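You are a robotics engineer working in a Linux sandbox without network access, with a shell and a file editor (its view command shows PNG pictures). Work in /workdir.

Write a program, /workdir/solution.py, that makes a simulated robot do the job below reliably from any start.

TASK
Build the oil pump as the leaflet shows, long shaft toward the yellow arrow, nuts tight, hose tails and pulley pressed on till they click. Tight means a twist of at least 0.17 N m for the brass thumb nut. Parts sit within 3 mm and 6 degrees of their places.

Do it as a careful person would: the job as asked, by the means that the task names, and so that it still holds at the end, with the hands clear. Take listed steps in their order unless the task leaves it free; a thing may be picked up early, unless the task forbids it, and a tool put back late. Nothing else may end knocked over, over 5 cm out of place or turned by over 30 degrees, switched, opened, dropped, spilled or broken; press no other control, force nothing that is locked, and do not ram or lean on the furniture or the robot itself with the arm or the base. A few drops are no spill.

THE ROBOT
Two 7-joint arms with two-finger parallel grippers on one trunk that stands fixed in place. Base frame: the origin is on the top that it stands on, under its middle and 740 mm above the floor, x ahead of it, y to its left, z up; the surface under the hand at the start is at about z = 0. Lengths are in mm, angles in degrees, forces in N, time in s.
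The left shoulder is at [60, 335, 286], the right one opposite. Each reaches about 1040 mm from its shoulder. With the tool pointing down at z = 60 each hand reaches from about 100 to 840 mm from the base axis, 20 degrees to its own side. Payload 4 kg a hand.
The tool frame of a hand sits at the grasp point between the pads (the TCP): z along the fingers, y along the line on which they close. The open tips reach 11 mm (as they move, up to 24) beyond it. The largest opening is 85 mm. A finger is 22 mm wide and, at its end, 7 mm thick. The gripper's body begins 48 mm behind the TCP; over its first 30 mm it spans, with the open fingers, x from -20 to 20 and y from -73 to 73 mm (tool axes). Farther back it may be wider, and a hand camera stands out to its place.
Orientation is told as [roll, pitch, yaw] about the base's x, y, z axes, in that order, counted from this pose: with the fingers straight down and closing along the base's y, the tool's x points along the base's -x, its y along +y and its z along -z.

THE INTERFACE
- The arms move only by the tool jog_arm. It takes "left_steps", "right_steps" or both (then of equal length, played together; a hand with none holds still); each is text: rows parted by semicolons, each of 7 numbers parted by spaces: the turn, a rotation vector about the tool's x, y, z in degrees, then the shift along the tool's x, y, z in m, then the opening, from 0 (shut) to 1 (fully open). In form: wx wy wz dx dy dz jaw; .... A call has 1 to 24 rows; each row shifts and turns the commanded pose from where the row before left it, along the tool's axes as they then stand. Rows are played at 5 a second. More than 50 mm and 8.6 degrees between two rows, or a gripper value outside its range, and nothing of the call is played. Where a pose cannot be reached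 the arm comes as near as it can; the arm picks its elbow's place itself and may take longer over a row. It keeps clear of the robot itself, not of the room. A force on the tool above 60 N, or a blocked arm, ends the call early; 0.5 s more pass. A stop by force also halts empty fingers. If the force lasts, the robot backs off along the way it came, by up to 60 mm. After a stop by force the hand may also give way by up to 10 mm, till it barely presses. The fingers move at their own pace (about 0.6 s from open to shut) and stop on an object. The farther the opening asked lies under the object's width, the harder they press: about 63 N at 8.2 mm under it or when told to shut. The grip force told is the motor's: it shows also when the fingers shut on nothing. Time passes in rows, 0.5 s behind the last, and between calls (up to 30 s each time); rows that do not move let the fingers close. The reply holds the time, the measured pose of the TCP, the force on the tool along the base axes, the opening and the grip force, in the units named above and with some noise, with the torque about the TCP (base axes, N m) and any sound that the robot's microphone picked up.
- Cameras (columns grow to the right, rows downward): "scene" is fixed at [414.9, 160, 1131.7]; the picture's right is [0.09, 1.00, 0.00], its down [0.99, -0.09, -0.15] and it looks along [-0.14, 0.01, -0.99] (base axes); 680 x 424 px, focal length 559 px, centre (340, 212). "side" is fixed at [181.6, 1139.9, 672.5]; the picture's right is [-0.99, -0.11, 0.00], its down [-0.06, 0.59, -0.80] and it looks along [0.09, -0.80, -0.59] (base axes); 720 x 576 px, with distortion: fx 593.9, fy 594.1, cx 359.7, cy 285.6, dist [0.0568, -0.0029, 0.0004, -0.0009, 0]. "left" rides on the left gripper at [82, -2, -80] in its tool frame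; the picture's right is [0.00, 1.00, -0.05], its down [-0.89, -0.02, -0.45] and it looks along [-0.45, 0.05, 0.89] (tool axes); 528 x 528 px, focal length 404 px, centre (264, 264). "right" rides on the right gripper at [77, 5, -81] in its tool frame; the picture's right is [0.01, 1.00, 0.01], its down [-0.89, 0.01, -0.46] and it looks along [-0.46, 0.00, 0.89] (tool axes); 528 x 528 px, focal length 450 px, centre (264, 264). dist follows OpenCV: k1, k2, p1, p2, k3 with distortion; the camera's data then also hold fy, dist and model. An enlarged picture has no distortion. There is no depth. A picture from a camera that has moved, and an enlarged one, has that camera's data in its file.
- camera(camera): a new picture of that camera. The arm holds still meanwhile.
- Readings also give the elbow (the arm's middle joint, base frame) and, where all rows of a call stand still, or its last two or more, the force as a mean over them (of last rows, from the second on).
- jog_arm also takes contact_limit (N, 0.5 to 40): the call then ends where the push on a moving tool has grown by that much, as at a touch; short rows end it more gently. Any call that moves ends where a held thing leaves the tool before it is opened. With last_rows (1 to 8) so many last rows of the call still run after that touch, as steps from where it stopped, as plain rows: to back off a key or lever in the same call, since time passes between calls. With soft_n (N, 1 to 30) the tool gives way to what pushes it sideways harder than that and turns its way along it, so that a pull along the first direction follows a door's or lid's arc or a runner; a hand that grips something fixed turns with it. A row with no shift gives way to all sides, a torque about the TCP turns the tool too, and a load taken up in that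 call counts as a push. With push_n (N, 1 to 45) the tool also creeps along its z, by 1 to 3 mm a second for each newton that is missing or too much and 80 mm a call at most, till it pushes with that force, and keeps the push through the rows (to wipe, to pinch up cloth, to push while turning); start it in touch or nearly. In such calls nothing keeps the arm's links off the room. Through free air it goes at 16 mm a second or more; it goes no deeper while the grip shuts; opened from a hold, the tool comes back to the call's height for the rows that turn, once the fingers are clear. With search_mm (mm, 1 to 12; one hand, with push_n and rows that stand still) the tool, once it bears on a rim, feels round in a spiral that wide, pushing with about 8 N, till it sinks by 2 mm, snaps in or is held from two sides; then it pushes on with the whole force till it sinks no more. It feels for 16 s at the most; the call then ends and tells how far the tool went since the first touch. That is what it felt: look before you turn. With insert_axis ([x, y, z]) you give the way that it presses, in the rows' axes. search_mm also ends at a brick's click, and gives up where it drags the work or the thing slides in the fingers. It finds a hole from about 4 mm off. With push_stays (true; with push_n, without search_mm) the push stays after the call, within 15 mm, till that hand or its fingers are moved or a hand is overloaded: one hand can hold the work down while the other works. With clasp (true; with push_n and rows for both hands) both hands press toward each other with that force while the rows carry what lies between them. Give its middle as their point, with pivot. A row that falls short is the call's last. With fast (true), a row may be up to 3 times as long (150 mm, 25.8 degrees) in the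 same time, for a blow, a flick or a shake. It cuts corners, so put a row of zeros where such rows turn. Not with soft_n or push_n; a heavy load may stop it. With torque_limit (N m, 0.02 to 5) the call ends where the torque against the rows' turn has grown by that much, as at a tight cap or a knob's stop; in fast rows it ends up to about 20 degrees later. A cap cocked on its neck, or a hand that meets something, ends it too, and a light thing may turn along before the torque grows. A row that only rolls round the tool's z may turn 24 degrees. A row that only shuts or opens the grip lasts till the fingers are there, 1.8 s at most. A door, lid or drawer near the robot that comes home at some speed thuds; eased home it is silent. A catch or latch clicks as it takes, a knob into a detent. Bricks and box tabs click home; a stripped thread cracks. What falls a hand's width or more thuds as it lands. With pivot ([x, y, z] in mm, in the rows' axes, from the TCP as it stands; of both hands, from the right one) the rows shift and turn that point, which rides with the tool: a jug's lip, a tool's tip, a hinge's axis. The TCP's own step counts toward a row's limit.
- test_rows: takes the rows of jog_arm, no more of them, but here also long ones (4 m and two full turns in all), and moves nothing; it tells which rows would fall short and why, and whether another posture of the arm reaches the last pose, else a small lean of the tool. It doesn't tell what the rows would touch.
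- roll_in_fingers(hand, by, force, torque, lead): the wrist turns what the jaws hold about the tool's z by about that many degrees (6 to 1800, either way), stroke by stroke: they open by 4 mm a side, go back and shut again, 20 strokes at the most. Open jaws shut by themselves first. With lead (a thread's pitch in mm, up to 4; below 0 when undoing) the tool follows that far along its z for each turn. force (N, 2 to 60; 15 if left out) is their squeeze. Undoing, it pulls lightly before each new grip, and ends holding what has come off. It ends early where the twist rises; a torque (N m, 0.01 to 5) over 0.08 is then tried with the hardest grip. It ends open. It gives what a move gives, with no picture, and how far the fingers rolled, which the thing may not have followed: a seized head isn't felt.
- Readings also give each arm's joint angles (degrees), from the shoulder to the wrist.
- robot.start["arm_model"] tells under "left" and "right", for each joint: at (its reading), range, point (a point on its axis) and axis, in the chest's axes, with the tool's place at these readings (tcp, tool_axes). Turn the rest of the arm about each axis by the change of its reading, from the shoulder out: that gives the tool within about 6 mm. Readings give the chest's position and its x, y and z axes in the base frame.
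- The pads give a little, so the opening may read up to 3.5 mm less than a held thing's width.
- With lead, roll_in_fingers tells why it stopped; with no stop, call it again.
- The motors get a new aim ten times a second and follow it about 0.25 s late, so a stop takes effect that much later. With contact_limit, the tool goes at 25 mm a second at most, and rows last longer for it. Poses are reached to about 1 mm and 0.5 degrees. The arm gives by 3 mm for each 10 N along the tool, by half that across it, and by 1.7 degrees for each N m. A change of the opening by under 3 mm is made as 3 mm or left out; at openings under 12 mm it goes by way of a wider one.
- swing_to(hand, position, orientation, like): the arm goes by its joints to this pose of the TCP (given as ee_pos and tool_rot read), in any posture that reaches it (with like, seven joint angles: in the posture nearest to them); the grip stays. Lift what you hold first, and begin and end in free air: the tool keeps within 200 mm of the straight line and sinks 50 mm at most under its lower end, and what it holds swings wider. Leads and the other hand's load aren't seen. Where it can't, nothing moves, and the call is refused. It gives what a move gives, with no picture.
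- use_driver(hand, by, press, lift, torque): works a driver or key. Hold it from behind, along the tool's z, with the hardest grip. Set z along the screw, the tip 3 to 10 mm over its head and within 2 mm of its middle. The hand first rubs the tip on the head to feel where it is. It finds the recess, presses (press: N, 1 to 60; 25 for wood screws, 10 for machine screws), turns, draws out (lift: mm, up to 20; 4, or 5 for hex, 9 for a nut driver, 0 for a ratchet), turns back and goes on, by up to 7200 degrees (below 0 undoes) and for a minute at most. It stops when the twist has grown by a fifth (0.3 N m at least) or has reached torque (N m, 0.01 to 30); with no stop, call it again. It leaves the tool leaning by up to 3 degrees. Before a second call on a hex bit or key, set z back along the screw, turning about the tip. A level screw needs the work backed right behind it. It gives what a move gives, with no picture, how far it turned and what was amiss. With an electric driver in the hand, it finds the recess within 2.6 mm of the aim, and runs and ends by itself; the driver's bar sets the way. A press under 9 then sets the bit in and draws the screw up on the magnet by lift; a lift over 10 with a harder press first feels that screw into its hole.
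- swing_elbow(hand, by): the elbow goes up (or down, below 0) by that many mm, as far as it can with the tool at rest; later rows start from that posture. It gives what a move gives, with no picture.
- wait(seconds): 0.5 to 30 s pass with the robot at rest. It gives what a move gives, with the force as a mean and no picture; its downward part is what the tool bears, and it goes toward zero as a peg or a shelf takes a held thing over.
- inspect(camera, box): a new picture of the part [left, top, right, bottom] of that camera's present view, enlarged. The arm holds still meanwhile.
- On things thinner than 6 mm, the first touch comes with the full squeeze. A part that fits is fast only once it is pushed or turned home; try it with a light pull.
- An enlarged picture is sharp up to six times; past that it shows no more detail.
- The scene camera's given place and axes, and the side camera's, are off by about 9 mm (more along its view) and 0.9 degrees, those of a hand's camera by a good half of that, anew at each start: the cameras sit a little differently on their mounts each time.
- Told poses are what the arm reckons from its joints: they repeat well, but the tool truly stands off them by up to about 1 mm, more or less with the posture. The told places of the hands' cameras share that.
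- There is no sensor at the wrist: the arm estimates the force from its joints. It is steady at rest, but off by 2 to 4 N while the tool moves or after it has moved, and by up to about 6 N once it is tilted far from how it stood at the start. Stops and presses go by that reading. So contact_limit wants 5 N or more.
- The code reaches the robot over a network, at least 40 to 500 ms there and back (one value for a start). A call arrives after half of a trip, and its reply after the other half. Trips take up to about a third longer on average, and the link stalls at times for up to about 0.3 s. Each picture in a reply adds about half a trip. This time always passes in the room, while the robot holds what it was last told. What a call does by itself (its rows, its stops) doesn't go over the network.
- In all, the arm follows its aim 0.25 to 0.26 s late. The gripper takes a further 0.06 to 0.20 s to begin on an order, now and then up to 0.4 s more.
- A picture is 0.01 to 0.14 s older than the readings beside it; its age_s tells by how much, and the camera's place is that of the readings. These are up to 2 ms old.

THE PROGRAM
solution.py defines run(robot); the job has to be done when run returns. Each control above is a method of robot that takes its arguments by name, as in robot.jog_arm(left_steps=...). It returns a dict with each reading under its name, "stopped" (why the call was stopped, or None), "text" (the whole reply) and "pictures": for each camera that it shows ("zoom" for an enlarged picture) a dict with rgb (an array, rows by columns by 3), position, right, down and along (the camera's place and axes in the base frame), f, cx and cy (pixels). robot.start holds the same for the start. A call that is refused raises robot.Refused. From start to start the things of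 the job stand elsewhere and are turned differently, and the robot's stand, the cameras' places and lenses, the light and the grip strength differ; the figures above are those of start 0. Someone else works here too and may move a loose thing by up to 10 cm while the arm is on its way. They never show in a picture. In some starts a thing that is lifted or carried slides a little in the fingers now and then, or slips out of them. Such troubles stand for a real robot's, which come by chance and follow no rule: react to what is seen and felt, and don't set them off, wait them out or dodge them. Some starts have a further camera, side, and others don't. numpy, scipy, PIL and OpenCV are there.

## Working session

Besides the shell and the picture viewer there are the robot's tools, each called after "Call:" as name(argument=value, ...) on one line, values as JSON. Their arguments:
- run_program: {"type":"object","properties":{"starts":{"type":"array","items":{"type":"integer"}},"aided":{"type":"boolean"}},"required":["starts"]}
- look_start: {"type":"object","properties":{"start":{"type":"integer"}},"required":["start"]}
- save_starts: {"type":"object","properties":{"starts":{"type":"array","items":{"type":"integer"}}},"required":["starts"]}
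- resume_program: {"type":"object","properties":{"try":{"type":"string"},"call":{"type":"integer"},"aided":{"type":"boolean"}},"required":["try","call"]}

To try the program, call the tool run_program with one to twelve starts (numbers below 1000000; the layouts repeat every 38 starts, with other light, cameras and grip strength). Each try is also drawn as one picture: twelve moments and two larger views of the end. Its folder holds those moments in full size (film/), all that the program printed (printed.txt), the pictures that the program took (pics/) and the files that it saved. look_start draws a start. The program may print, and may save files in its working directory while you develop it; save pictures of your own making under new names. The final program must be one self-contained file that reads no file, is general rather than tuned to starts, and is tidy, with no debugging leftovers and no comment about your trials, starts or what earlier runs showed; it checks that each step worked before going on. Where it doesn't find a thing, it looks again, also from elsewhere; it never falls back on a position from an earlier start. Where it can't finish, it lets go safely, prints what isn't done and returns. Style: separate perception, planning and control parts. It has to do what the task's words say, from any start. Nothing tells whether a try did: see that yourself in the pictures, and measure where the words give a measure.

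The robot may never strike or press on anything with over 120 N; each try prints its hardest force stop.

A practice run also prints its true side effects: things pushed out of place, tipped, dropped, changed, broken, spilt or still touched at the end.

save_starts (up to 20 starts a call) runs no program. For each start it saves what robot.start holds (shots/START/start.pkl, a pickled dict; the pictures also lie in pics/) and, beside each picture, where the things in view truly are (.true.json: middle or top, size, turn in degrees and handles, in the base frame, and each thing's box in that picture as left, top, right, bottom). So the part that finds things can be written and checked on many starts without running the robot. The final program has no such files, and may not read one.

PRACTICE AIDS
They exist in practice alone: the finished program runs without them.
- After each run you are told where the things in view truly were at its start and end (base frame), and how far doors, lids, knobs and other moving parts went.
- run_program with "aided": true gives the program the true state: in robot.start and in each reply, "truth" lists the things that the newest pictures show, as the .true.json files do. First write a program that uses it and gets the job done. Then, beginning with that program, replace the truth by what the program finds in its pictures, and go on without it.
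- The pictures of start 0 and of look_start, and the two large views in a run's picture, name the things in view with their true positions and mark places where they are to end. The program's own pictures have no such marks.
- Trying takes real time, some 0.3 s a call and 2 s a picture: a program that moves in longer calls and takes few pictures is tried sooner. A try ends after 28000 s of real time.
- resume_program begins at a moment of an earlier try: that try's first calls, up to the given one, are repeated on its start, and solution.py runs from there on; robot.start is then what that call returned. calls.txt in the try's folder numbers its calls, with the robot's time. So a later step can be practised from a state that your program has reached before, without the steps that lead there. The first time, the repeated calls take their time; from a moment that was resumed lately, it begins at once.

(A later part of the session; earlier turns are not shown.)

```bash
cd /workdir; cat src/00_head.py src/10_shape.py src/15_parts.py src/20_view.py src/22_bench.py
```

```text
"""Builds the gear oil pump of the leaflet with two arms.

Units are millimetres, degrees and newtons.  A pose is a 4 x 4 matrix.
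Layout of the file: geometry, part models, perception, planning, control, the job.
"""
import contextlib
import copy
import functools
import itertools
from dataclasses import dataclass

import cv2
import numpy as np
from scipy import ndimage
from scipy.optimize import least_squares
from scipy.spatial.transform import Rotation

# ======================================================================================
# Geometry
# ======================================================================================

X, Y, Z = np.eye(3)
HANDS = ("left", "right")
TOOL_DOWN = np.diag([-1.0, 1.0, -1.0])


def rating(option):
    """The cost or merit at the head of a tuple."""
    return option[0]


def unit(v):
    v = np.asarray(v, float)
    return v / np.maximum(np.linalg.norm(v, axis=-1, keepdims=True), 1e-12)


def wrap(angle, period=360.0):
    return (angle + period / 2) % period - period / 2


def heading(v):
    return np.degrees(np.arctan2(v[1], v[0]))


def level(angle):
    """The level unit vector(s) with this heading."""
    a = np.radians(angle)
    return np.stack([np.cos(a), np.sin(a), np.zeros_like(a)], axis=-1)


def angle_between(a, b):
    return np.degrees(np.arccos(np.clip(unit(a) @ unit(b), -1, 1)))


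def turn(axis, angle=None):
    """Rotation matrix about an axis, or of a rotation vector given in degrees."""
    vector = np.asarray(axis, float) if angle is None else unit(axis) * angle
    return cv2.Rodrigues(np.radians(vector))[0]


def turn_vector(rotation):
    return Rotation.from_matrix(rotation).as_rotvec(degrees=True)


def turn_onto(a, b):
    """The shortest rotation that takes direction a to direction b."""
    axis = np.cross(a, b)
    if np.linalg.norm(axis) < 1e-9:
        axis = np.cross(a, X if abs(a[0]) < 0.9 else Y)
    return turn(axis, angle_between(a, b))


def pose(position=(0, 0, 0), rotation=None):
    result = np.eye(4)
    result[:3, 3] = position
    if rotation is not None:
        result[:3, :3] = rotation
    return result


def inverse(frame):
    rotation = frame[:3, :3].T
    return pose(-rotation @ frame[:3, 3], rotation)


def apply(frame, points):
    return np.asarray(points, float) @ frame[:3, :3].T + frame[:3, 3]


def shifted(frame, offset):
    return pose(frame[:3, 3] + offset, frame[:3, :3])


def spun(tool, centre, angle):
    """A pose turned about the vertical through a point."""
    return pose(centre, turn(Z * angle)) @ shifted(tool, -centre)


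def nudge(change):
    """The pose for three shifts and a rotation vector."""
    return pose(change[:3], turn(change[3:6]))


def gap(a, b):
    """Distance and angle between two poses."""
    cosine = (np.trace(a[:3, :3].T @ b[:3, :3]) - 1) / 2
    return np.linalg.norm(a[:3, 3] - b[:3, 3]), np.degrees(np.arccos(np.clip(cosine, -1, 1)))


def blend(a, b, share):
    rotation = a[:3, :3] @ turn(turn_vector(a[:3, :3].T @ b[:3, :3]) * share)
    return pose(a[:3, 3] + share * (b[:3, 3] - a[:3, 3]), rotation)


# ======================================================================================
# Models: convex solids and the edges that a camera sees on them
# ======================================================================================

def circle(radius, z, at=(0, 0), count=None):
    count = count or int(np.clip(4 * radius, 16, 48))
    return level(np.arange(count) * 360 / count) * radius + (*at, z)


def rectangle(half_x, half_y, z, rounding=0.0):
    """Corners of a level rectangle, anticlockwise."""
    arc = np.linspace(0, 90, 5) if rounding else np.zeros(1)
    return np.vstack([level(90 * k + arc) * rounding + (sx * (half_x - rounding), sy * (half_y - rounding), z)
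                      for k, (sx, sy) in enumerate(((1, 1), (-1, 1), (-1, -1), (1, -1)))])


class Shape:
    """A rigid thing in its own frame, at nominal size."""

    def __init__(self, spacing=1.5):
        self.spacing = spacing
        self.edges = np.zeros((0, 6))     # point and tangent
        self.cones = np.zeros((0, 5))     # axis x and y, height, radius, slope: round faces, for their outlines
        self.planes = np.zeros((0, 4))    # outward normal and offset, solid by solid
        self.firsts = []                  # each solid's first plane
        self.skin = np.zeros((0, 3))      # the solids' corners
        self.rims = []                    # each solid's first corner

    def ring(self, radius, z, at=(0, 0), keep=None):
        points = circle(radius, z, at)
        rows = np.hstack([points, unit(np.cross(Z, points - (*at, z)))])
        self.edges = np.vstack([self.edges, rows if keep is None else rows[keep(points)]])

    def line(self, *corners):
        for a, b in itertools.pairwise(np.array(corners, float)):
            count = max(1, round(np.linalg.norm(b - a) / self.spacing))
            points = a + np.outer((np.arange(count) + 0.5) / count, b - a)
            self.edges = np.vstack([self.edges, np.hstack([points, np.tile(unit(b - a), (count, 1))])])

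    def loop(self, corners):
        self.line(*corners, corners[0])

    def solid(self, lower, upper):
        """A convex solid between two level, anticlockwise polygons with parallel sides."""
        normals = unit(np.cross(np.roll(lower, -1, 0) - lower, upper - lower))
        sides = np.column_stack([normals, (normals * lower).sum(1)])
        self.firsts.append(len(self.planes))
        self.rims.append(len(self.skin))
        self.planes = np.vstack([self.planes, sides, (0, 0, -1, -lower[0, 2]), (0, 0, 1, upper[0, 2])])
        self.skin = np.vstack([self.skin, lower, upper])

    def prism(self, corners, top):
        self.solid(corners, corners * (1, 1, 0) + Z * top)

    def revolve(self, profile, at=(0, 0), rings=True):
        """A turned body, from (radius, height) pairs in rising order."""
        for radius, z in profile if rings else ():
            self.ring(radius, z, at)
        for (r0, z0), (r1, z1) in itertools.pairwise(profile):
            if z1 > z0:
                self.solid(circle(r0, z0, at, 16), circle(r1, z1, at, 16))
                count = max(1, round((z1 - z0) / self.spacing))
                rows = [(*at, z0 + t * (z1 - z0), r0 + t * (r1 - r0), (r1 - r0) / (z1 - z0))
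                        for t in (np.arange(count) + 0.5) / count]
                self.cones = np.vstack([self.cones, rows])

    def include(self, other, frame):
        """Adds another shape, standing upright at this pose."""
        rotation = frame[:3, :3].T
        normals = other.planes[:, :3] @ rotation
        self.firsts += [len(self.planes) + first for first in other.firsts]
        self.rims += [len(self.skin) + first for first in other.rims]
        self.planes = np.vstack([self.planes, np.column_stack([normals, other.planes[:, 3] + normals @ frame[:3, 3]])])
        self.edges = np.vstack([self.edges,
                                np.hstack([apply(frame, other.edges[:, :3]), other.edges[:, 3:] @ rotation])])
        self.cones = np.vstack([self.cones, np.hstack([apply(frame, other.cones[:, :3]), other.cones[:, 3:]])])
        self.skin = np.vstack([self.skin, apply(frame, other.skin)])

    def outline(self, eye):
        """Rows of point and tangent: the edges and the round faces' outlines that show from the eye."""
        rows = [self.edges]
        centre, radius, slope = self.cones[:, :3], self.cones[:, 3], self.cones[:, 4]
        sight = eye - centre
        cosine = (radius + slope * sight[:, 2]) / np.maximum(np.hypot(sight[:, 0], sight[:, 1]), 1e-6)
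        for side in (-1, 1):
            outward = level(heading(sight.T) + side * np.degrees(np.arccos(np.clip(cosine, -1, 1))))
            grazing = np.hstack([centre + outward * radius[:, None], unit(Z + outward * slope[:, None])])
            rows.append(grazing[abs(cosine) < 0.95])
        rows = np.vstack(rows)
        return rows[~self.hides(rows[:, :3], eye)]

    def hides(self, points, eye, grow=-0.08):
        """Which points have one of the solids, grown by so much, between them and the eye."""
        normals = self.planes[:, :3].T.astype(np.float32)
        room = (self.planes[:, 3] + grow).astype(np.float32) - points.astype(np.float32) @ normals
        speed = (eye - points).astype(np.float32) @ normals + np.float32(1e-9)
        crossing = room / speed
        enter = np.maximum.reduceat(np.where(speed < 0, crossing, 0), self.firsts, axis=1)
        leave = np.minimum.reduceat(np.where(speed > 0, crossing, 1), self.firsts, axis=1)
        return (enter < leave).any(1)

    def distance(self, points):
        """A lower bound of each point's distance from the solids; negative inside."""
        beyond = points @ self.planes[:, :3].T - self.planes[:, 3]
        return np.maximum.reduceat(beyond, self.firsts, axis=1).min(1)

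    def surface(self):
        """Points spread over the rims and edges, one to a cell of 3 mm."""
        points = np.vstack([self.skin, self.edges[:, :3]])
        return points[np.unique(np.rint(points / 3), axis=0, return_index=True)[1]]

    def middle(self):
        return (self.skin.min(0) + self.skin.max(0)) / 2

    def reach(self):
        return np.linalg.norm(self.skin - self.middle, axis=1).max()


@dataclass(eq=False)
class Body:
    """A shape somewhere in the world."""
    kind: str
    pose: np.ndarray
    scale: float = 1.0
    score: float = 0.0
    shape: Shape = None
    lead: float = 0.0         # how much better it suits the pictures than a thing of another kind

    def __post_init__(self):
        self.shape = self.shape or SHAPES[self.kind]

    def at(self, new_pose):
        return Body(self.kind, new_pose, self.scale, self.score, self.shape)

    def world(self, points):
        return apply(self.pose, np.asarray(points, float) * self.scale)

    def local(self, points):
        return (np.asarray(points, float) - self.pose[:3, 3]) @ self.pose[:3, :3] / self.scale

    @property
    def middle(self):
        return self.world(self.shape.middle)

    @property
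    def axis(self):
        return self.pose[:3, 2]

    @property
    def reach(self):
        return self.shape.reach * self.scale

    @property
    def skin(self):
        return self.world(self.shape.skin)

    def distance(self, points):
        return self.shape.distance(self.local(points)) * self.scale

    def clearance(self, other):
        return min(self.distance(other.world(other.shape.surface)).min(),
                   other.distance(self.world(self.shape.surface)).min())

    def hides(self, points, eye, grow=-0.08):
        return self.shape.hides(self.local(points), self.local(eye), grow)


# The pump's frame: origin in the middle of the base's top face, x toward the yellow arrow.
# A loose part's frame: origin in the middle of its underside, z up as it sits in the pump.
SHAFTS = ((18, 0), (-18, 0))
DOWELS = ((52, 0), (-52, 0))
STUDS = ((50, 34), (-50, -34), (50, -34), (-50, 34))
PORTS = ((0, 32), (0, -32))
BASE_HEIGHT, PLATE_HEIGHT, STUD_TOP = 33.0, 6.0, 41.0
CASE_TOP, COVER_TOP, PORT_TOP = 20.0, 30.0, 33.0
GEARS, TOOTH_PITCH = ("long gear", "short gear"), 36.0
BLOCK_HEIGHT, BLOCK_SOCKET = 18.0, 13.0


def arrow_shape():
    shape, plate = Shape(4.0), PLATE_HEIGHT - BASE_HEIGHT
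    corners = np.array([(67.6, 0, plate), (98.7, -18.5, plate), (98.7, 18.5, plate)])
    shape.prism(corners, plate + 1.8)
    shape.loop(corners + 1.8 * Z)
    return shape


def bolts_shape():
    """The base's studs, and the bolts that hold its plate down."""
    shape, plate = Shape(4.0), PLATE_HEIGHT - BASE_HEIGHT
    for at in STUDS:
        shape.revolve([(3, 0), (3, STUD_TOP - 1)], at, rings=False)
        shape.ring(2, STUD_TOP, at)
        bolt = np.sign(at) * (90, 43)
        shape.ring(8.55, plate + 2.8, bolt)
        shape.prism(circle(8.5, plate, bolt, 12), plate + 2.8)
        shape.prism(circle(6, plate, bolt, 12), plate + 7)
    return shape


def base_shape():
    shape, plate = Shape(4.0), PLATE_HEIGHT - BASE_HEIGHT
    shape.prism(rectangle(105, 58, -BASE_HEIGHT), plate)
    shape.loop(rectangle(105, 58, plate))
    shape.prism(rectangle(61, 45, plate, 8), 0)
    shape.loop(rectangle(61.1, 45.1, 0, 8))
    for radius, places in ((10.15, SHAFTS), (5.05, DOWELS)):
        for at in places:
            shape.ring(radius, 0, at)
    shape.include(arrow_shape(), pose())
    shape.include(bolts_shape(), pose())
    return shape


def block_shape():
    shape = Shape(5.0)
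    shape.prism(rectangle(115, 52, 0), BLOCK_HEIGHT)
    shape.loop(rectangle(115, 52, BLOCK_HEIGHT))
    shape.loop(rectangle(115, 52, 0))
    return shape


def turned_shape(profile, bore=None):
    shape = Shape()
    shape.revolve(profile)
    for _, z in (profile[0], profile[-1]) if bore else ():
        shape.ring(bore, z)
    return shape


def gear_shape(upper_shaft):
    shape, bottom, top = Shape(), 13.0, 32.85
    shape.revolve([(4.8, 0), (6, 1.2), (6, bottom)])
    shape.revolve([(13.6, bottom), (13.6, top)], rings=False)
    shape.revolve([(6, top)] + upper_shaft)
    face = np.array([(13.5, -1.58, 0), (17, -1.97, 0), (19.2, -1.32, 0), (21.14, 0, 0)])
    flank = np.array([(13.2, -2.33, 0), (17, -2.72, 0), (19.4, -2.07, 0), (21.6, -0.7, 0)])
    face, flank = np.vstack([face, face[-2::-1] * (1, -1, 1)]), np.vstack([flank, flank[::-1] * (1, -1, 1)])
    for z in (bottom, top):
        shape.ring(13.6, z, keep=lambda p: abs(wrap(heading(p.T), TOOTH_PITCH)) > 10)
    for angle in np.arange(0, 360, TOOTH_PITCH):
        spin = turn(Z, angle).T
        shape.prism(flank @ spin + Z * (bottom + 1), top - 1)
        for z in (bottom, top):
            shape.line(*(face @ spin + Z * z))
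        for corner in flank[3:5] @ spin:
            shape.line(corner + Z * (bottom + 1), corner + Z * (top - 1))
    return shape


def flange_shape(height):
    """The outline and the holes that the case and the cover share."""
    shape = Shape(4.0)
    shape.prism(rectangle(61, 45, 0, 8), height)
    for z in (0, height):
        shape.loop(rectangle(61, 45, z, 8))
        for radius, places in ((3.65, STUDS), (5.2, DOWELS)):
            for at in places:
                shape.ring(radius, z, at)
    return shape


def case_shape():
    shape = flange_shape(CASE_TOP)
    slot = np.array([(7.1, 21, 0), (7.1, 35.3, 0), (2.9, 39.2, 0), (-2.9, 39.2, 0), (-7.1, 35.3, 0), (-7.1, 21, 0)])
    for z, side in itertools.product((0, CASE_TOP), (1, -1)):
        shape.ring(22.75, z, (18 * side, 0), keep=lambda p: p[:, 0] * side > 7.5)
        shape.line(*(slot * side + Z * z))
    return shape


def cover_shape():
    shape = flange_shape(10)
    for at in SHAFTS:
        shape.revolve([(12.9, 10), (12.9, 25), (12.1, 25.8)], at)
        shape.ring(6.4, 0, at)
    shape.ring(6.4, 25.8, SHAFTS[0])
    for at in PORTS:
        shape.revolve([(10.4, 10), (10.4, 12.6)], at)
        shape.ring(6.4, 13, at)
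< truncated lines 398-513 >
...pening / 2 - 4.9) ** 2) - 32


@functools.cache
def gripper_shape(opening, whole):
    """The fingers and their links in the tool frame; the whole hand has its body and cameras too."""
    shape, tip, inner = Shape(6.0), fingertip(opening), opening / 2
    boxes = []
    if whole:
        shape.solid(rectangle(20, max(66, inner + 34), tip - 86), rectangle(20, inner + 34, tip - 50))
        shape.loop(rectangle(20, inner + 34, tip - 50))
        boxes = [(0, 0, 20, max(66, inner + 34), -95, tip - 86), (0, 0, 42, 42, -200, -80), (-44, 0, 12, 17, -126, -82),
                 (82, 0, 22, 21, -120, -74), (40, 0, 40, 45, -180, -130)]
    for side in (1, -1):
        for half, thick, low, high in ((PAD_HALF, 7, 0, 6.5), (PAD_HALF, 13.5, 6.5, 40), (14, 32, 40, 60)):
            boxes.append((0, side * (inner + thick / 2), half, thick / 2, tip - high, tip - low))
    for x, y, half_x, half_y, back, front in boxes:
        shape.prism(rectangle(half_x, half_y, back) + (x, y, 0), front)
        shape.loop(rectangle(half_x, half_y, front) + (x, y, 0))
    return shape


def gripper(tool, opening, whole=True):
    return Body("gripper", tool, shape=gripper_shape(round(opening), whole))


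def pads_shape(opening):
    """The edges of the finger pads that a hand's own camera sees."""
    shape, tip = Shape(0.7), fingertip(opening)
    for side in (1, -1):
        face, rubber, back = side * (opening / 2 + np.array([0, 1.55, 6.6]))
        shape.prism(rectangle(PAD_HALF, 3.3, tip - 38) + Y * (face + back) / 2, tip - PAD_CORNER)
        for x, y in ((PAD_HALF, face), (PAD_HALF, rubber), (PAD_HALF, back), (-PAD_HALF, face)):
            shape.line((x, y, tip - 34), (x, y, tip - 5))
        shape.line((10.28, face, tip - 1.71), (10.28, back, tip - 1.71))
        shape.line((PAD_HALF, back, tip - 38), (PAD_HALF, face, tip - 38), (-PAD_HALF, face, tip - 38))
    return shape


def mast():
    """The foot and the pole of the robot's camera mast."""
    foot, pole = Shape(), Shape(10.0)
    foot.revolve([(54, -12), (54, 6), (49, 6), (49, 55), (35, 62), (35, 84)])
    foot.prism(rectangle(96, 26, 84) - 28 * X, 110)
    foot.loop(rectangle(96, 26, 110) - 28 * X)
    pole.solid(circle(20, 110, (-12, 0), 8), circle(20, 850, (-160, 0), 8))
    pole.line((8, 0, 110), (-140, 0, 850))
    return [Body("robot", pose(), shape=shape) for shape in (foot, pole)]


def column(shoulder):
    """The part of an arm that stands still."""
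    shape = Shape()
    shape.prism(rectangle(52, 52, -12), 3)
    shape.revolve([(48, 3), (48, 60), (48, 120), (50, 180), (62, 240), (62, 335)])
    return Body("robot", pose(shoulder * (1, 1, 0)), shape=shape)


# ======================================================================================
# Perception
# ======================================================================================

class View:
    """A picture with its camera.  `told` is the reported camera pose, `pose` the corrected one."""

    def __init__(self, picture, correction=None):
        self.rgb = np.ascontiguousarray(picture["rgb"], np.uint8)
        self.f = float(picture["f"])
        self.centre = np.array([picture["cx"], picture["cy"]], float) - 0.5
        self.radial = float(picture["dist"][0]) if picture.get("dist") is not None else 0.0
        u, _, vt = np.linalg.svd(np.column_stack([picture[k] for k in ("right", "down", "along")]))
        self.told = pose(picture["position"], u @ vt)
        self.pose = self.told if correction is None else self.told @ correction
        self.usable = np.ones(self.rgb.shape[:2], bool)
        self._smooth = {}

    @property
    def eye(self):
        return self.pose[:3, 3]

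    def seen_from(self, camera):
        """The same picture with another camera pose."""
        other = copy.copy(self)
        other.pose = camera
        return other

    def marked(self, mask):
        """The same view with a mask's outline made plain."""
        other = copy.copy(self)
        other.rgb, other._smooth = self.rgb.copy(), {}
        other.rgb[mask, 2] = 255
        return other

    def project(self, points):
        local = (np.asarray(points, float) - self.eye) @ self.pose[:3, :3]
        flat = local[..., :2] / np.maximum(local[..., 2:], 1.0)
        if self.radial:
            flat = flat * (1 + self.radial * np.minimum((flat ** 2).sum(-1, keepdims=True), 1.0))
        return self.centre + self.f * flat

    def rays(self, pixels):
        flat = (np.asarray(pixels, float) - self.centre) / self.f
        return np.concatenate([flat, np.ones_like(flat[..., :1])], -1) @ self.pose[:3, :3].T

    def pixels(self, step=1):
        rows, columns = self.usable.shape
        return np.stack(np.meshgrid(np.arange(0, columns, step), np.arange(0, rows, step)), -1)

    def at_height(self, pixels, z):
        """The points at height z that these pixels show."""
        rays = self.rays(pixels)
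        return self.eye + rays * (z - self.eye[2]) / np.minimum(rays[..., 2:], -1e-3)

    def pixels_per_mm(self, point):
        return self.f / max((np.asarray(point) - self.eye) @ self.pose[:3, 2], 1.0)

    def shows(self, pixels, margin=1):
        """Which pixels lie inside the picture and are not covered by the robot."""
        rows, columns = self.usable.shape
        u, v = pixels[..., 0], pixels[..., 1]
        inside = (u >= margin) & (v >= margin) & (u <= columns - 1 - margin) & (v <= rows - 1 - margin)
        return inside & self.usable[np.clip(v + 0.5, 0, rows - 1).astype(int),
                                    np.clip(u + 0.5, 0, columns - 1).astype(int)]

    def cover(self, bodies, margin=0.0):
        """The mask of the pixels that these bodies, grown by a margin in mm, cover."""
        mask = np.zeros(self.usable.shape, np.uint8)
        for body in bodies:
            pixels = np.clip(self.project(body.skin), -2e4, 2e4)
            stroke = round(2 * margin * min(self.pixels_per_mm(body.middle), 40))
            for corners in np.split(np.rint(pixels).astype(np.int32), body.shape.rims[1:]):
                hull = cv2.convexHull(corners)
                cv2.fillConvexPoly(mask, hull, 1)
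                if stroke:
                    cv2.polylines(mask, [hull], True, 1, stroke)
        return mask.astype(bool)

    def hide_spheres(self, centres, radii):
        mask = np.ones(self.usable.shape, np.uint8)
        for centre, radius in zip(centres, radii):
            if (centre - self.eye) @ self.pose[:3, 2] > 2 * radius:
                pixel = np.rint(self.project(centre)).astype(int).tolist()
                cv2.circle(mask, pixel, int(radius * self.pixels_per_mm(centre)), 0, -1)
        self.usable = self.usable & mask.astype(bool)

    def smooth(self, sigma):
        """The blurred picture on a square-root scale, which evens out edges in light and shade."""
        if sigma not in self._smooth:
            self._smooth[sigma] = cv2.GaussianBlur(16 * np.sqrt(self.rgb.astype(np.float32) + 8), (0, 0), sigma)
        return self._smooth[sigma]


def sample(image, pixels):
    """Interpolated values of an image at an array of pixels, shaped (rows, columns, 2)."""
    return cv2.remap(image, pixels.astype(np.float32), None, cv2.INTER_LINEAR, borderMode=cv2.BORDER_REPLICATE)


def stitched(wide, tiles):
    """A wide view at twice its size, sharpened with enlarged views from the same place."""
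    view = copy.copy(wide)
    view.rgb = cv2.resize(wide.rgb, None, fx=2, fy=2, interpolation=cv2.INTER_CUBIC)
    view.f, view.centre = 2 * wide.f, 2 * wide.centre + 0.5
    view.usable, view._smooth = np.ones(view.rgb.shape[:2], bool), {}
    far = view.eye + 1e4 * view.rays(view.pixels())
    total, weights = 0.01 * view.rgb.astype(np.float32), 0.01
    for tile in tiles:
        pixels = tile.project(far)
        weight = np.clip(np.minimum(pixels, np.array(tile.usable.shape[::-1]) - 1 - pixels).min(-1) / 12, 0, 1)
        patch = sample(tile.rgb, pixels)
        exposure = view.rgb[weight > 0].mean(0) / patch[weight > 0].mean(0)
        total, weights = total + patch * exposure * weight[..., None], weights + weight[..., None]
    view.rgb = np.clip(np.rint(total / weights), 0, 255).astype(np.uint8)
    return view


class Grid:
    """Square cells over the part of the base plane that the arms can reach."""

    def __init__(self, cell):
        self.cell = cell
        self.corner = np.array([-250.0, -1100.0])
        x, y = np.arange(-250, 1200, cell), np.arange(-1100, 1100, cell)
        self.xy = np.stack(np.meshgrid(x, y, indexing="ij"), -1).astype(float)
        self.shape = self.xy.shape[:2]

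    def points(self, z):
        return np.concatenate([self.xy, np.full(self.shape + (1,), float(z))], -1)

    def index(self, points):
        cells = np.rint((np.asarray(points)[..., :2] - self.corner) / self.cell).astype(int)
        return np.clip(cells[..., 0], 0, self.shape[0] - 1), np.clip(cells[..., 1], 0, self.shape[1] - 1)


def is_green(rgb):
    r, g, b = np.moveaxis(np.asarray(rgb, np.float32), -1, 0)
    return (g > 1.18 * r + 4) & (g > 0.92 * b)


def is_yellow(rgb):
    r, g, b = np.moveaxis(np.asarray(rgb, np.float32), -1, 0)
    return (r > 100) & (r > 0.9 * g) & (g > 0.62 * r) & (b < 0.56 * g)


def spot_pump(views):
    """Rough (score, x, y, heading) of the green base on its black plate with the yellow arrow."""
    grid = Grid(5.0)
    evidence = np.zeros(grid.shape + (3,), np.float32)
    for view in views:
        value = view.rgb.max(-1)
        dark = (value < 0.45 * np.median(value)) & (np.ptp(view.rgb, axis=-1) < 22)
        layers = ((is_green(view.rgb), 25), (dark, 2), (is_yellow(view.rgb), 2))
        for k, (mask, z) in enumerate(layers):
            pixels = view.project(grid.points(z))
            seen = sample(mask.astype(np.float32), pixels) * view.shows(pixels)
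            evidence[..., k] = np.maximum(evidence[..., k], seen)
    span = np.arange(-26, 27) * grid.cell
    dx, dy = np.meshgrid(span, span, indexing="ij")
    best = (0.0, 0.0, 0.0, 0.0)
    for yaw in range(0, 360, 10):
        c, s, _ = level(yaw)
        u, v = dx * c + dy * s, dy * c - dx * s
        block = (abs(u) < 58) & (abs(v) < 43)
        plate = (abs(u) < 100) & (abs(v) < 55) & (abs(u) > 62)
        arrow = np.hypot(u - 85, v) < 18
        score = np.ones(grid.shape, np.float32)
        for k, kernel in enumerate((block, plate & ~arrow, arrow)):
            score *= cv2.filter2D(evidence[..., k], -1, (kernel / kernel.sum()).astype(np.float32))
        cell = np.unravel_index(score.argmax(), score.shape)
        best = max(best, (float(score[cell]), *grid.xy[cell], float(yaw)))
    return best


def disc(radius):
    return cv2.getStructuringElement(cv2.MORPH_ELLIPSE, (2 * max(1, round(radius)) + 1,) * 2)


def morph(mask, operation, radius):
    return cv2.morphologyEx(mask.astype(np.uint8), operation, disc(radius)).astype(bool)


def tint(logs):
    """Red and blue against green, from the logarithms of a colour."""
    return logs[..., ::2] - logs[..., 1:2]


def bare_bench(view, likely):
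    """The mask of the smooth, evenly coloured bench top; `likely` are points that mostly lie on it."""
    logs = np.log(cv2.GaussianBlur(view.rgb.astype(np.float32), (0, 0), 1.3) + 10)
    slope = np.sqrt(sum(cv2.Sobel(logs, cv2.CV_32F, *order, scale=1 / 8) ** 2 for order in ((1, 0), (0, 1))).sum(-1))
    pixels = view.project(likely)
    u, v = np.rint(pixels[view.shows(pixels)]).astype(int).T
    if len(u) < 60:
        return np.zeros_like(view.usable)
    usual = np.median(logs[v, u], axis=0)
    off_colour = np.linalg.norm(tint(logs) - np.median(tint(logs[v, u]), axis=0), axis=-1)
    even = (slope < np.clip(3.5 * np.percentile(slope[v, u], 40), 0.025, 0.045)) & (off_colour < 0.24)
    labels, count = ndimage.label(morph(even & view.usable, cv2.MORPH_OPEN, 2))
    numbers = np.arange(count + 1)
    area = np.bincount(labels.ravel()) / view.pixels_per_mm(likely[view.shows(pixels)].mean(0)) ** 2
    brightness = ndimage.mean(logs[..., 1], labels, numbers) - usual[1]
    alike = ((ndimage.mean(off_colour, labels, numbers) < 0.1) & (area > 2500)
             & (abs(brightness) < np.where(area > 4e4, 0.7, 0.35)))
    keep = alike | (np.bincount(labels[v, u], minlength=count + 1) > 0.25 * len(u))
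    keep[0] = False
    return keep[labels]


class Relief:
    """How high whatever stands on the bench can be at most: every line of sight to bare bench is free."""
    CELL = 10.0
    TOP = 500.0           # this high means a wall, or unknown
    TALLEST = 300.0       # of things that stand on the bench

    def __init__(self, centre):
        self.grid = Grid(self.CELL)
        self.height = np.full(self.grid.shape, self.TOP)
        self.near_pump = abs(np.linalg.norm(self.grid.xy - centre[:2], axis=-1) - 180) < 60
        self.bench = self.near_pump
        self._room = None

    @property
    def bare(self):
        return self.height == 0

    def likely_bench(self, z):
        return self.grid.points(z)[self.bare if self.bare.sum() > 500 else self.near_pump]

    def carve(self, view, free, z, doubt):
        """Lowers the relief to the lines of sight through the free pixels, less a rim of `doubt` mm."""
        density = view.f / np.linalg.norm(view.at_height(view.centre, z) - view.eye)
        free = morph(morph(free, cv2.MORPH_CLOSE, 15 * density), cv2.MORPH_ERODE, doubt * density)
        for height in np.arange(0, min(self.TOP, view.eye[2] - z - 20), self.CELL):
            cells = np.nonzero(self.height > height)
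            pixels = view.project(np.column_stack([self.grid.xy[cells], np.full(len(cells[0]), z + height)]))
            seen = view.shows(pixels)
            u, v = np.rint(pixels[seen]).astype(int).T
            seen[seen] = free[v, u]
            self.height[cells[0][seen], cells[1][seen]] = height
        if self.bare.any():
            hull = cv2.convexHull(np.argwhere(self.bare)[:, ::-1].astype(np.int32))
            self.bench = cv2.fillConvexPoly(np.zeros(self.grid.shape, np.uint8), hull, 1).astype(bool)
            self.height[self.bench] = np.minimum(self.height[self.bench], self.TALLEST)
        self._room = None

    def lower(self, centres, radii, heights):
        for centre, radius, height in zip(centres, radii, heights):
            under = np.linalg.norm(self.grid.xy - centre[:2], axis=-1) < radius
            self.height[under] = np.minimum(self.height[under], max(height, 0))
        self._room = None

    def room(self, points):
        """The distance from each point to the relief; negative inside it."""
        if self._room is None:
            solid = self.height[..., None] > np.arange(0, self.TOP, self.CELL) + self.CELL / 2
            outside, inside = (ndimage.distance_transform_edt(mask) for mask in (~solid, solid))
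            self._room = (outside - np.minimum(inside, 6)) * self.CELL
        layers = np.clip(np.rint(points[..., 2] / self.CELL), 0, self._room.shape[2] - 1).astype(int)
        return self._room[(*self.grid.index(points), layers)]
```

```bash
cd /workdir; sed -n 110,232p src/15_parts.py
```

```text
    shape.ring(6.4, 25.8, SHAFTS[0])
    for at in PORTS:
        shape.revolve([(10.4, 10), (10.4, 12.6)], at)
        shape.ring(6.4, 13, at)
    return shape


def tail_shape():
    shape = Shape()
    shape.revolve([(4.2, 0), (5.5, 1.45), (5.5, 4.05), (5.5, 5.95), (5.5, 11)])
    hexagon = circle(17 / np.sqrt(3), 11, count=6) @ turn(Z, 30).T
    shape.prism(hexagon, 20)
    shape.loop(hexagon)
    shape.loop(hexagon + Z * 9)
    for corner in hexagon:
        shape.line(corner, corner + Z * 9)
    shape.revolve([(5.12, 20)] + [(r, z) for z in (24.9, 30.9, 36.9) for r in (5.12, 6.47)] + [(5.12, 42.4)])
    shape.ring(3.95, 42.4)
    return shape


SHAPES = {
    "base": base_shape(),
    "arrow": arrow_shape(),
    "bolts": bolts_shape(),
    "block": block_shape(),
    "bush": turned_shape([(9.2, 0), (10, 0.8), (10, 13.1), (9.2, 13.9)], bore=7.0),
    "dowel": turned_shape([(3.7, 0), (5, 1.3), (5, 40.7), (3.7, 42)]),
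    "case": case_shape(),
    "long gear": gear_shape([(6, 73.45), (5.55, 73.9), (4, 73.9), (4, 84.9), (2.9, 86)]),
    "short gear": gear_shape([(6, 44.7), (4.8, 45.9)]),
    "cover": cover_shape(),
    "nut": turned_shape([(7.25, 0), (7.8, 0.55), (7.8, 9.7), (12.5, 9.7), (12.5, 20.05), (11.65, 20.9)], bore=4.1),
    "hose tail": tail_shape(),
    "pulley": turned_shape([(24, 0), (24, 3), (17.5, 7), (17.5, 9), (24, 13), (24, 16)], bore=4.2),
}


@dataclass(frozen=True)
class Pinch:
    """A place to grip, in the part's frame.  The fingers stay above `floor`."""
    point: tuple
    width: float
    floor: float
    across: tuple = None      # the closing direction; None on a round part
    most_tilt: float = 60.0
    shoulder: float = 0.0     # radius of what sticks out under the floor
    surcharge: float = 0.0


@dataclass(frozen=True)
class Part:
    name: str
    period: float             # turn about its axis after which it is the same; 0 if round
    reversible: bool          # the same upside down
    pinches: tuple
    places: tuple             # where it goes in the pump
    home: float               # height of its underside when it is seated
    mouth: float              # and when it first meets what guides it
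    crowns: tuple             # points on its top to press on, in its own frame
    fit: str                  # "loose", "tight", "snap" or "thread"

    @property
    def release(self):
        """The height down to which the fingers can take it."""
        return max(self.home, 1 - self.pinches[0].floor)


def end_to_end(length):
    """The pinch for a part that lies where the fingers cannot get beside it."""
    return Pinch((0, 0, length / 2), length, -np.inf, (0, 0, 1), 45, surcharge=50)


GEAR_TEETH = Pinch((0, 0, 23), 43, -np.inf, surcharge=50)
CASE_WALLS = tuple([Pinch((x, y, 12), 25.1, 4, (0, 1, 0), 15) for x in (18, -18) for y in (32.45, -32.45)]
                   + [Pinch((x, 0, 12), 23.1, 4, (1, 0, 0), 15) for x in (49.45, -49.45)])

# In the leaflet's order.
PARTS = {
    "bush": Part("bronze bush", 0, True,
                 (Pinch((0, 0, 11.5), 20, 7), Pinch((0, 0, 9), 20, 1.5, surcharge=90), end_to_end(13.9)),
                 SHAFTS, -13.9, 0, ((0, 0, 13.9),), "tight"),
    "dowel": Part("dowel pin", 0, True, (Pinch((0, 0, 34), 10, 16), end_to_end(42)),
                  DOWELS, -14, 0, ((0, 0, 42),), "tight"),
    "case": Part("gear case", 180, True, CASE_WALLS,
                 ((0, 0),), 0, STUD_TOP, ((20, 32, 20), (-20, -32, 20)), "loose"),
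    "long gear": Part("long shaft gear", TOOTH_PITCH, False,
                      (Pinch((0, 0, 48), 12, 37, shoulder=22), Pinch((0, 0, 64), 12, 37, shoulder=22, surcharge=10),
                       GEAR_TEETH),
                      SHAFTS[:1], -13, CASE_TOP - 13, ((0, 0, 86),), "loose"),
    "short gear": Part("short shaft gear", TOOTH_PITCH, True,
                       (Pinch((0, 0, 41), 12, 34.5, shoulder=22), GEAR_TEETH, end_to_end(45.9)),
                       SHAFTS[1:], -13, CASE_TOP - 13, ((0, 0, 45.9),), "loose"),
    "cover": Part("pump cover", 360, False,
                  (Pinch((0, 0, 19), 61.8, 12, (1, 0, 0), 45, 45),
                   Pinch((-18, 0, 20), 25.8, 14, (0, 1, 0), 30, 60, 40)),
                  ((0, 0),), CASE_TOP, 73, ((-18, 0, 25.8),), "loose"),
    "nut": Part("brass thumb nut", 0, False, (Pinch((0, 0, 16), 25, 9), end_to_end(20.9)),
                STUDS, COVER_TOP, STUD_TOP, ((0, 0, 20.9),), "thread"),
    "hose tail": Part("hose tail", 60, False,
                      (Pinch((0, 0, 34), 12.9, 21, shoulder=10),
                       Pinch((0, 0, 15.5), 18.5, -np.inf, most_tilt=40, surcharge=30),
                       Pinch((0, 0, 3.5), 18.5, -np.inf, most_tilt=10, surcharge=60), end_to_end(42.4)),
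                      PORTS, PORT_TOP - 11, PORT_TOP, ((0, 0, 42.4),), "snap"),
    "pulley": Part("belt pulley", 0, True, (Pinch((0, 0, 8), 48, 1), end_to_end(16)),
                   SHAFTS[:1], 61, 73, ((0, 0, 16),), "snap"),
}

# The tilts at which things come to rest.
USUAL_TILTS = dict.fromkeys(["block", *PARTS], (0,)) | {"hose tail": (96,)}
ODD_TILTS = {"bush": (90,), "dowel": (90,), "long gear": (40, 90, 108), "short gear": (40, 90), "cover": (180,),
             "nut": (63, 90, 180), "hose tail": (0, 72), "pulley": (90,)}

WIDEST = 85.0
PAD_HALF, PAD_CORNER = 11.0, 4.0


def fingertip(opening):
    """How far the fingertips reach beyond the TCP: they swing on parallel links."""
    return np.sqrt(57.15 ** 2 - (opening / 2 - 4.9) ** 2) - 32


@functools.cache
```

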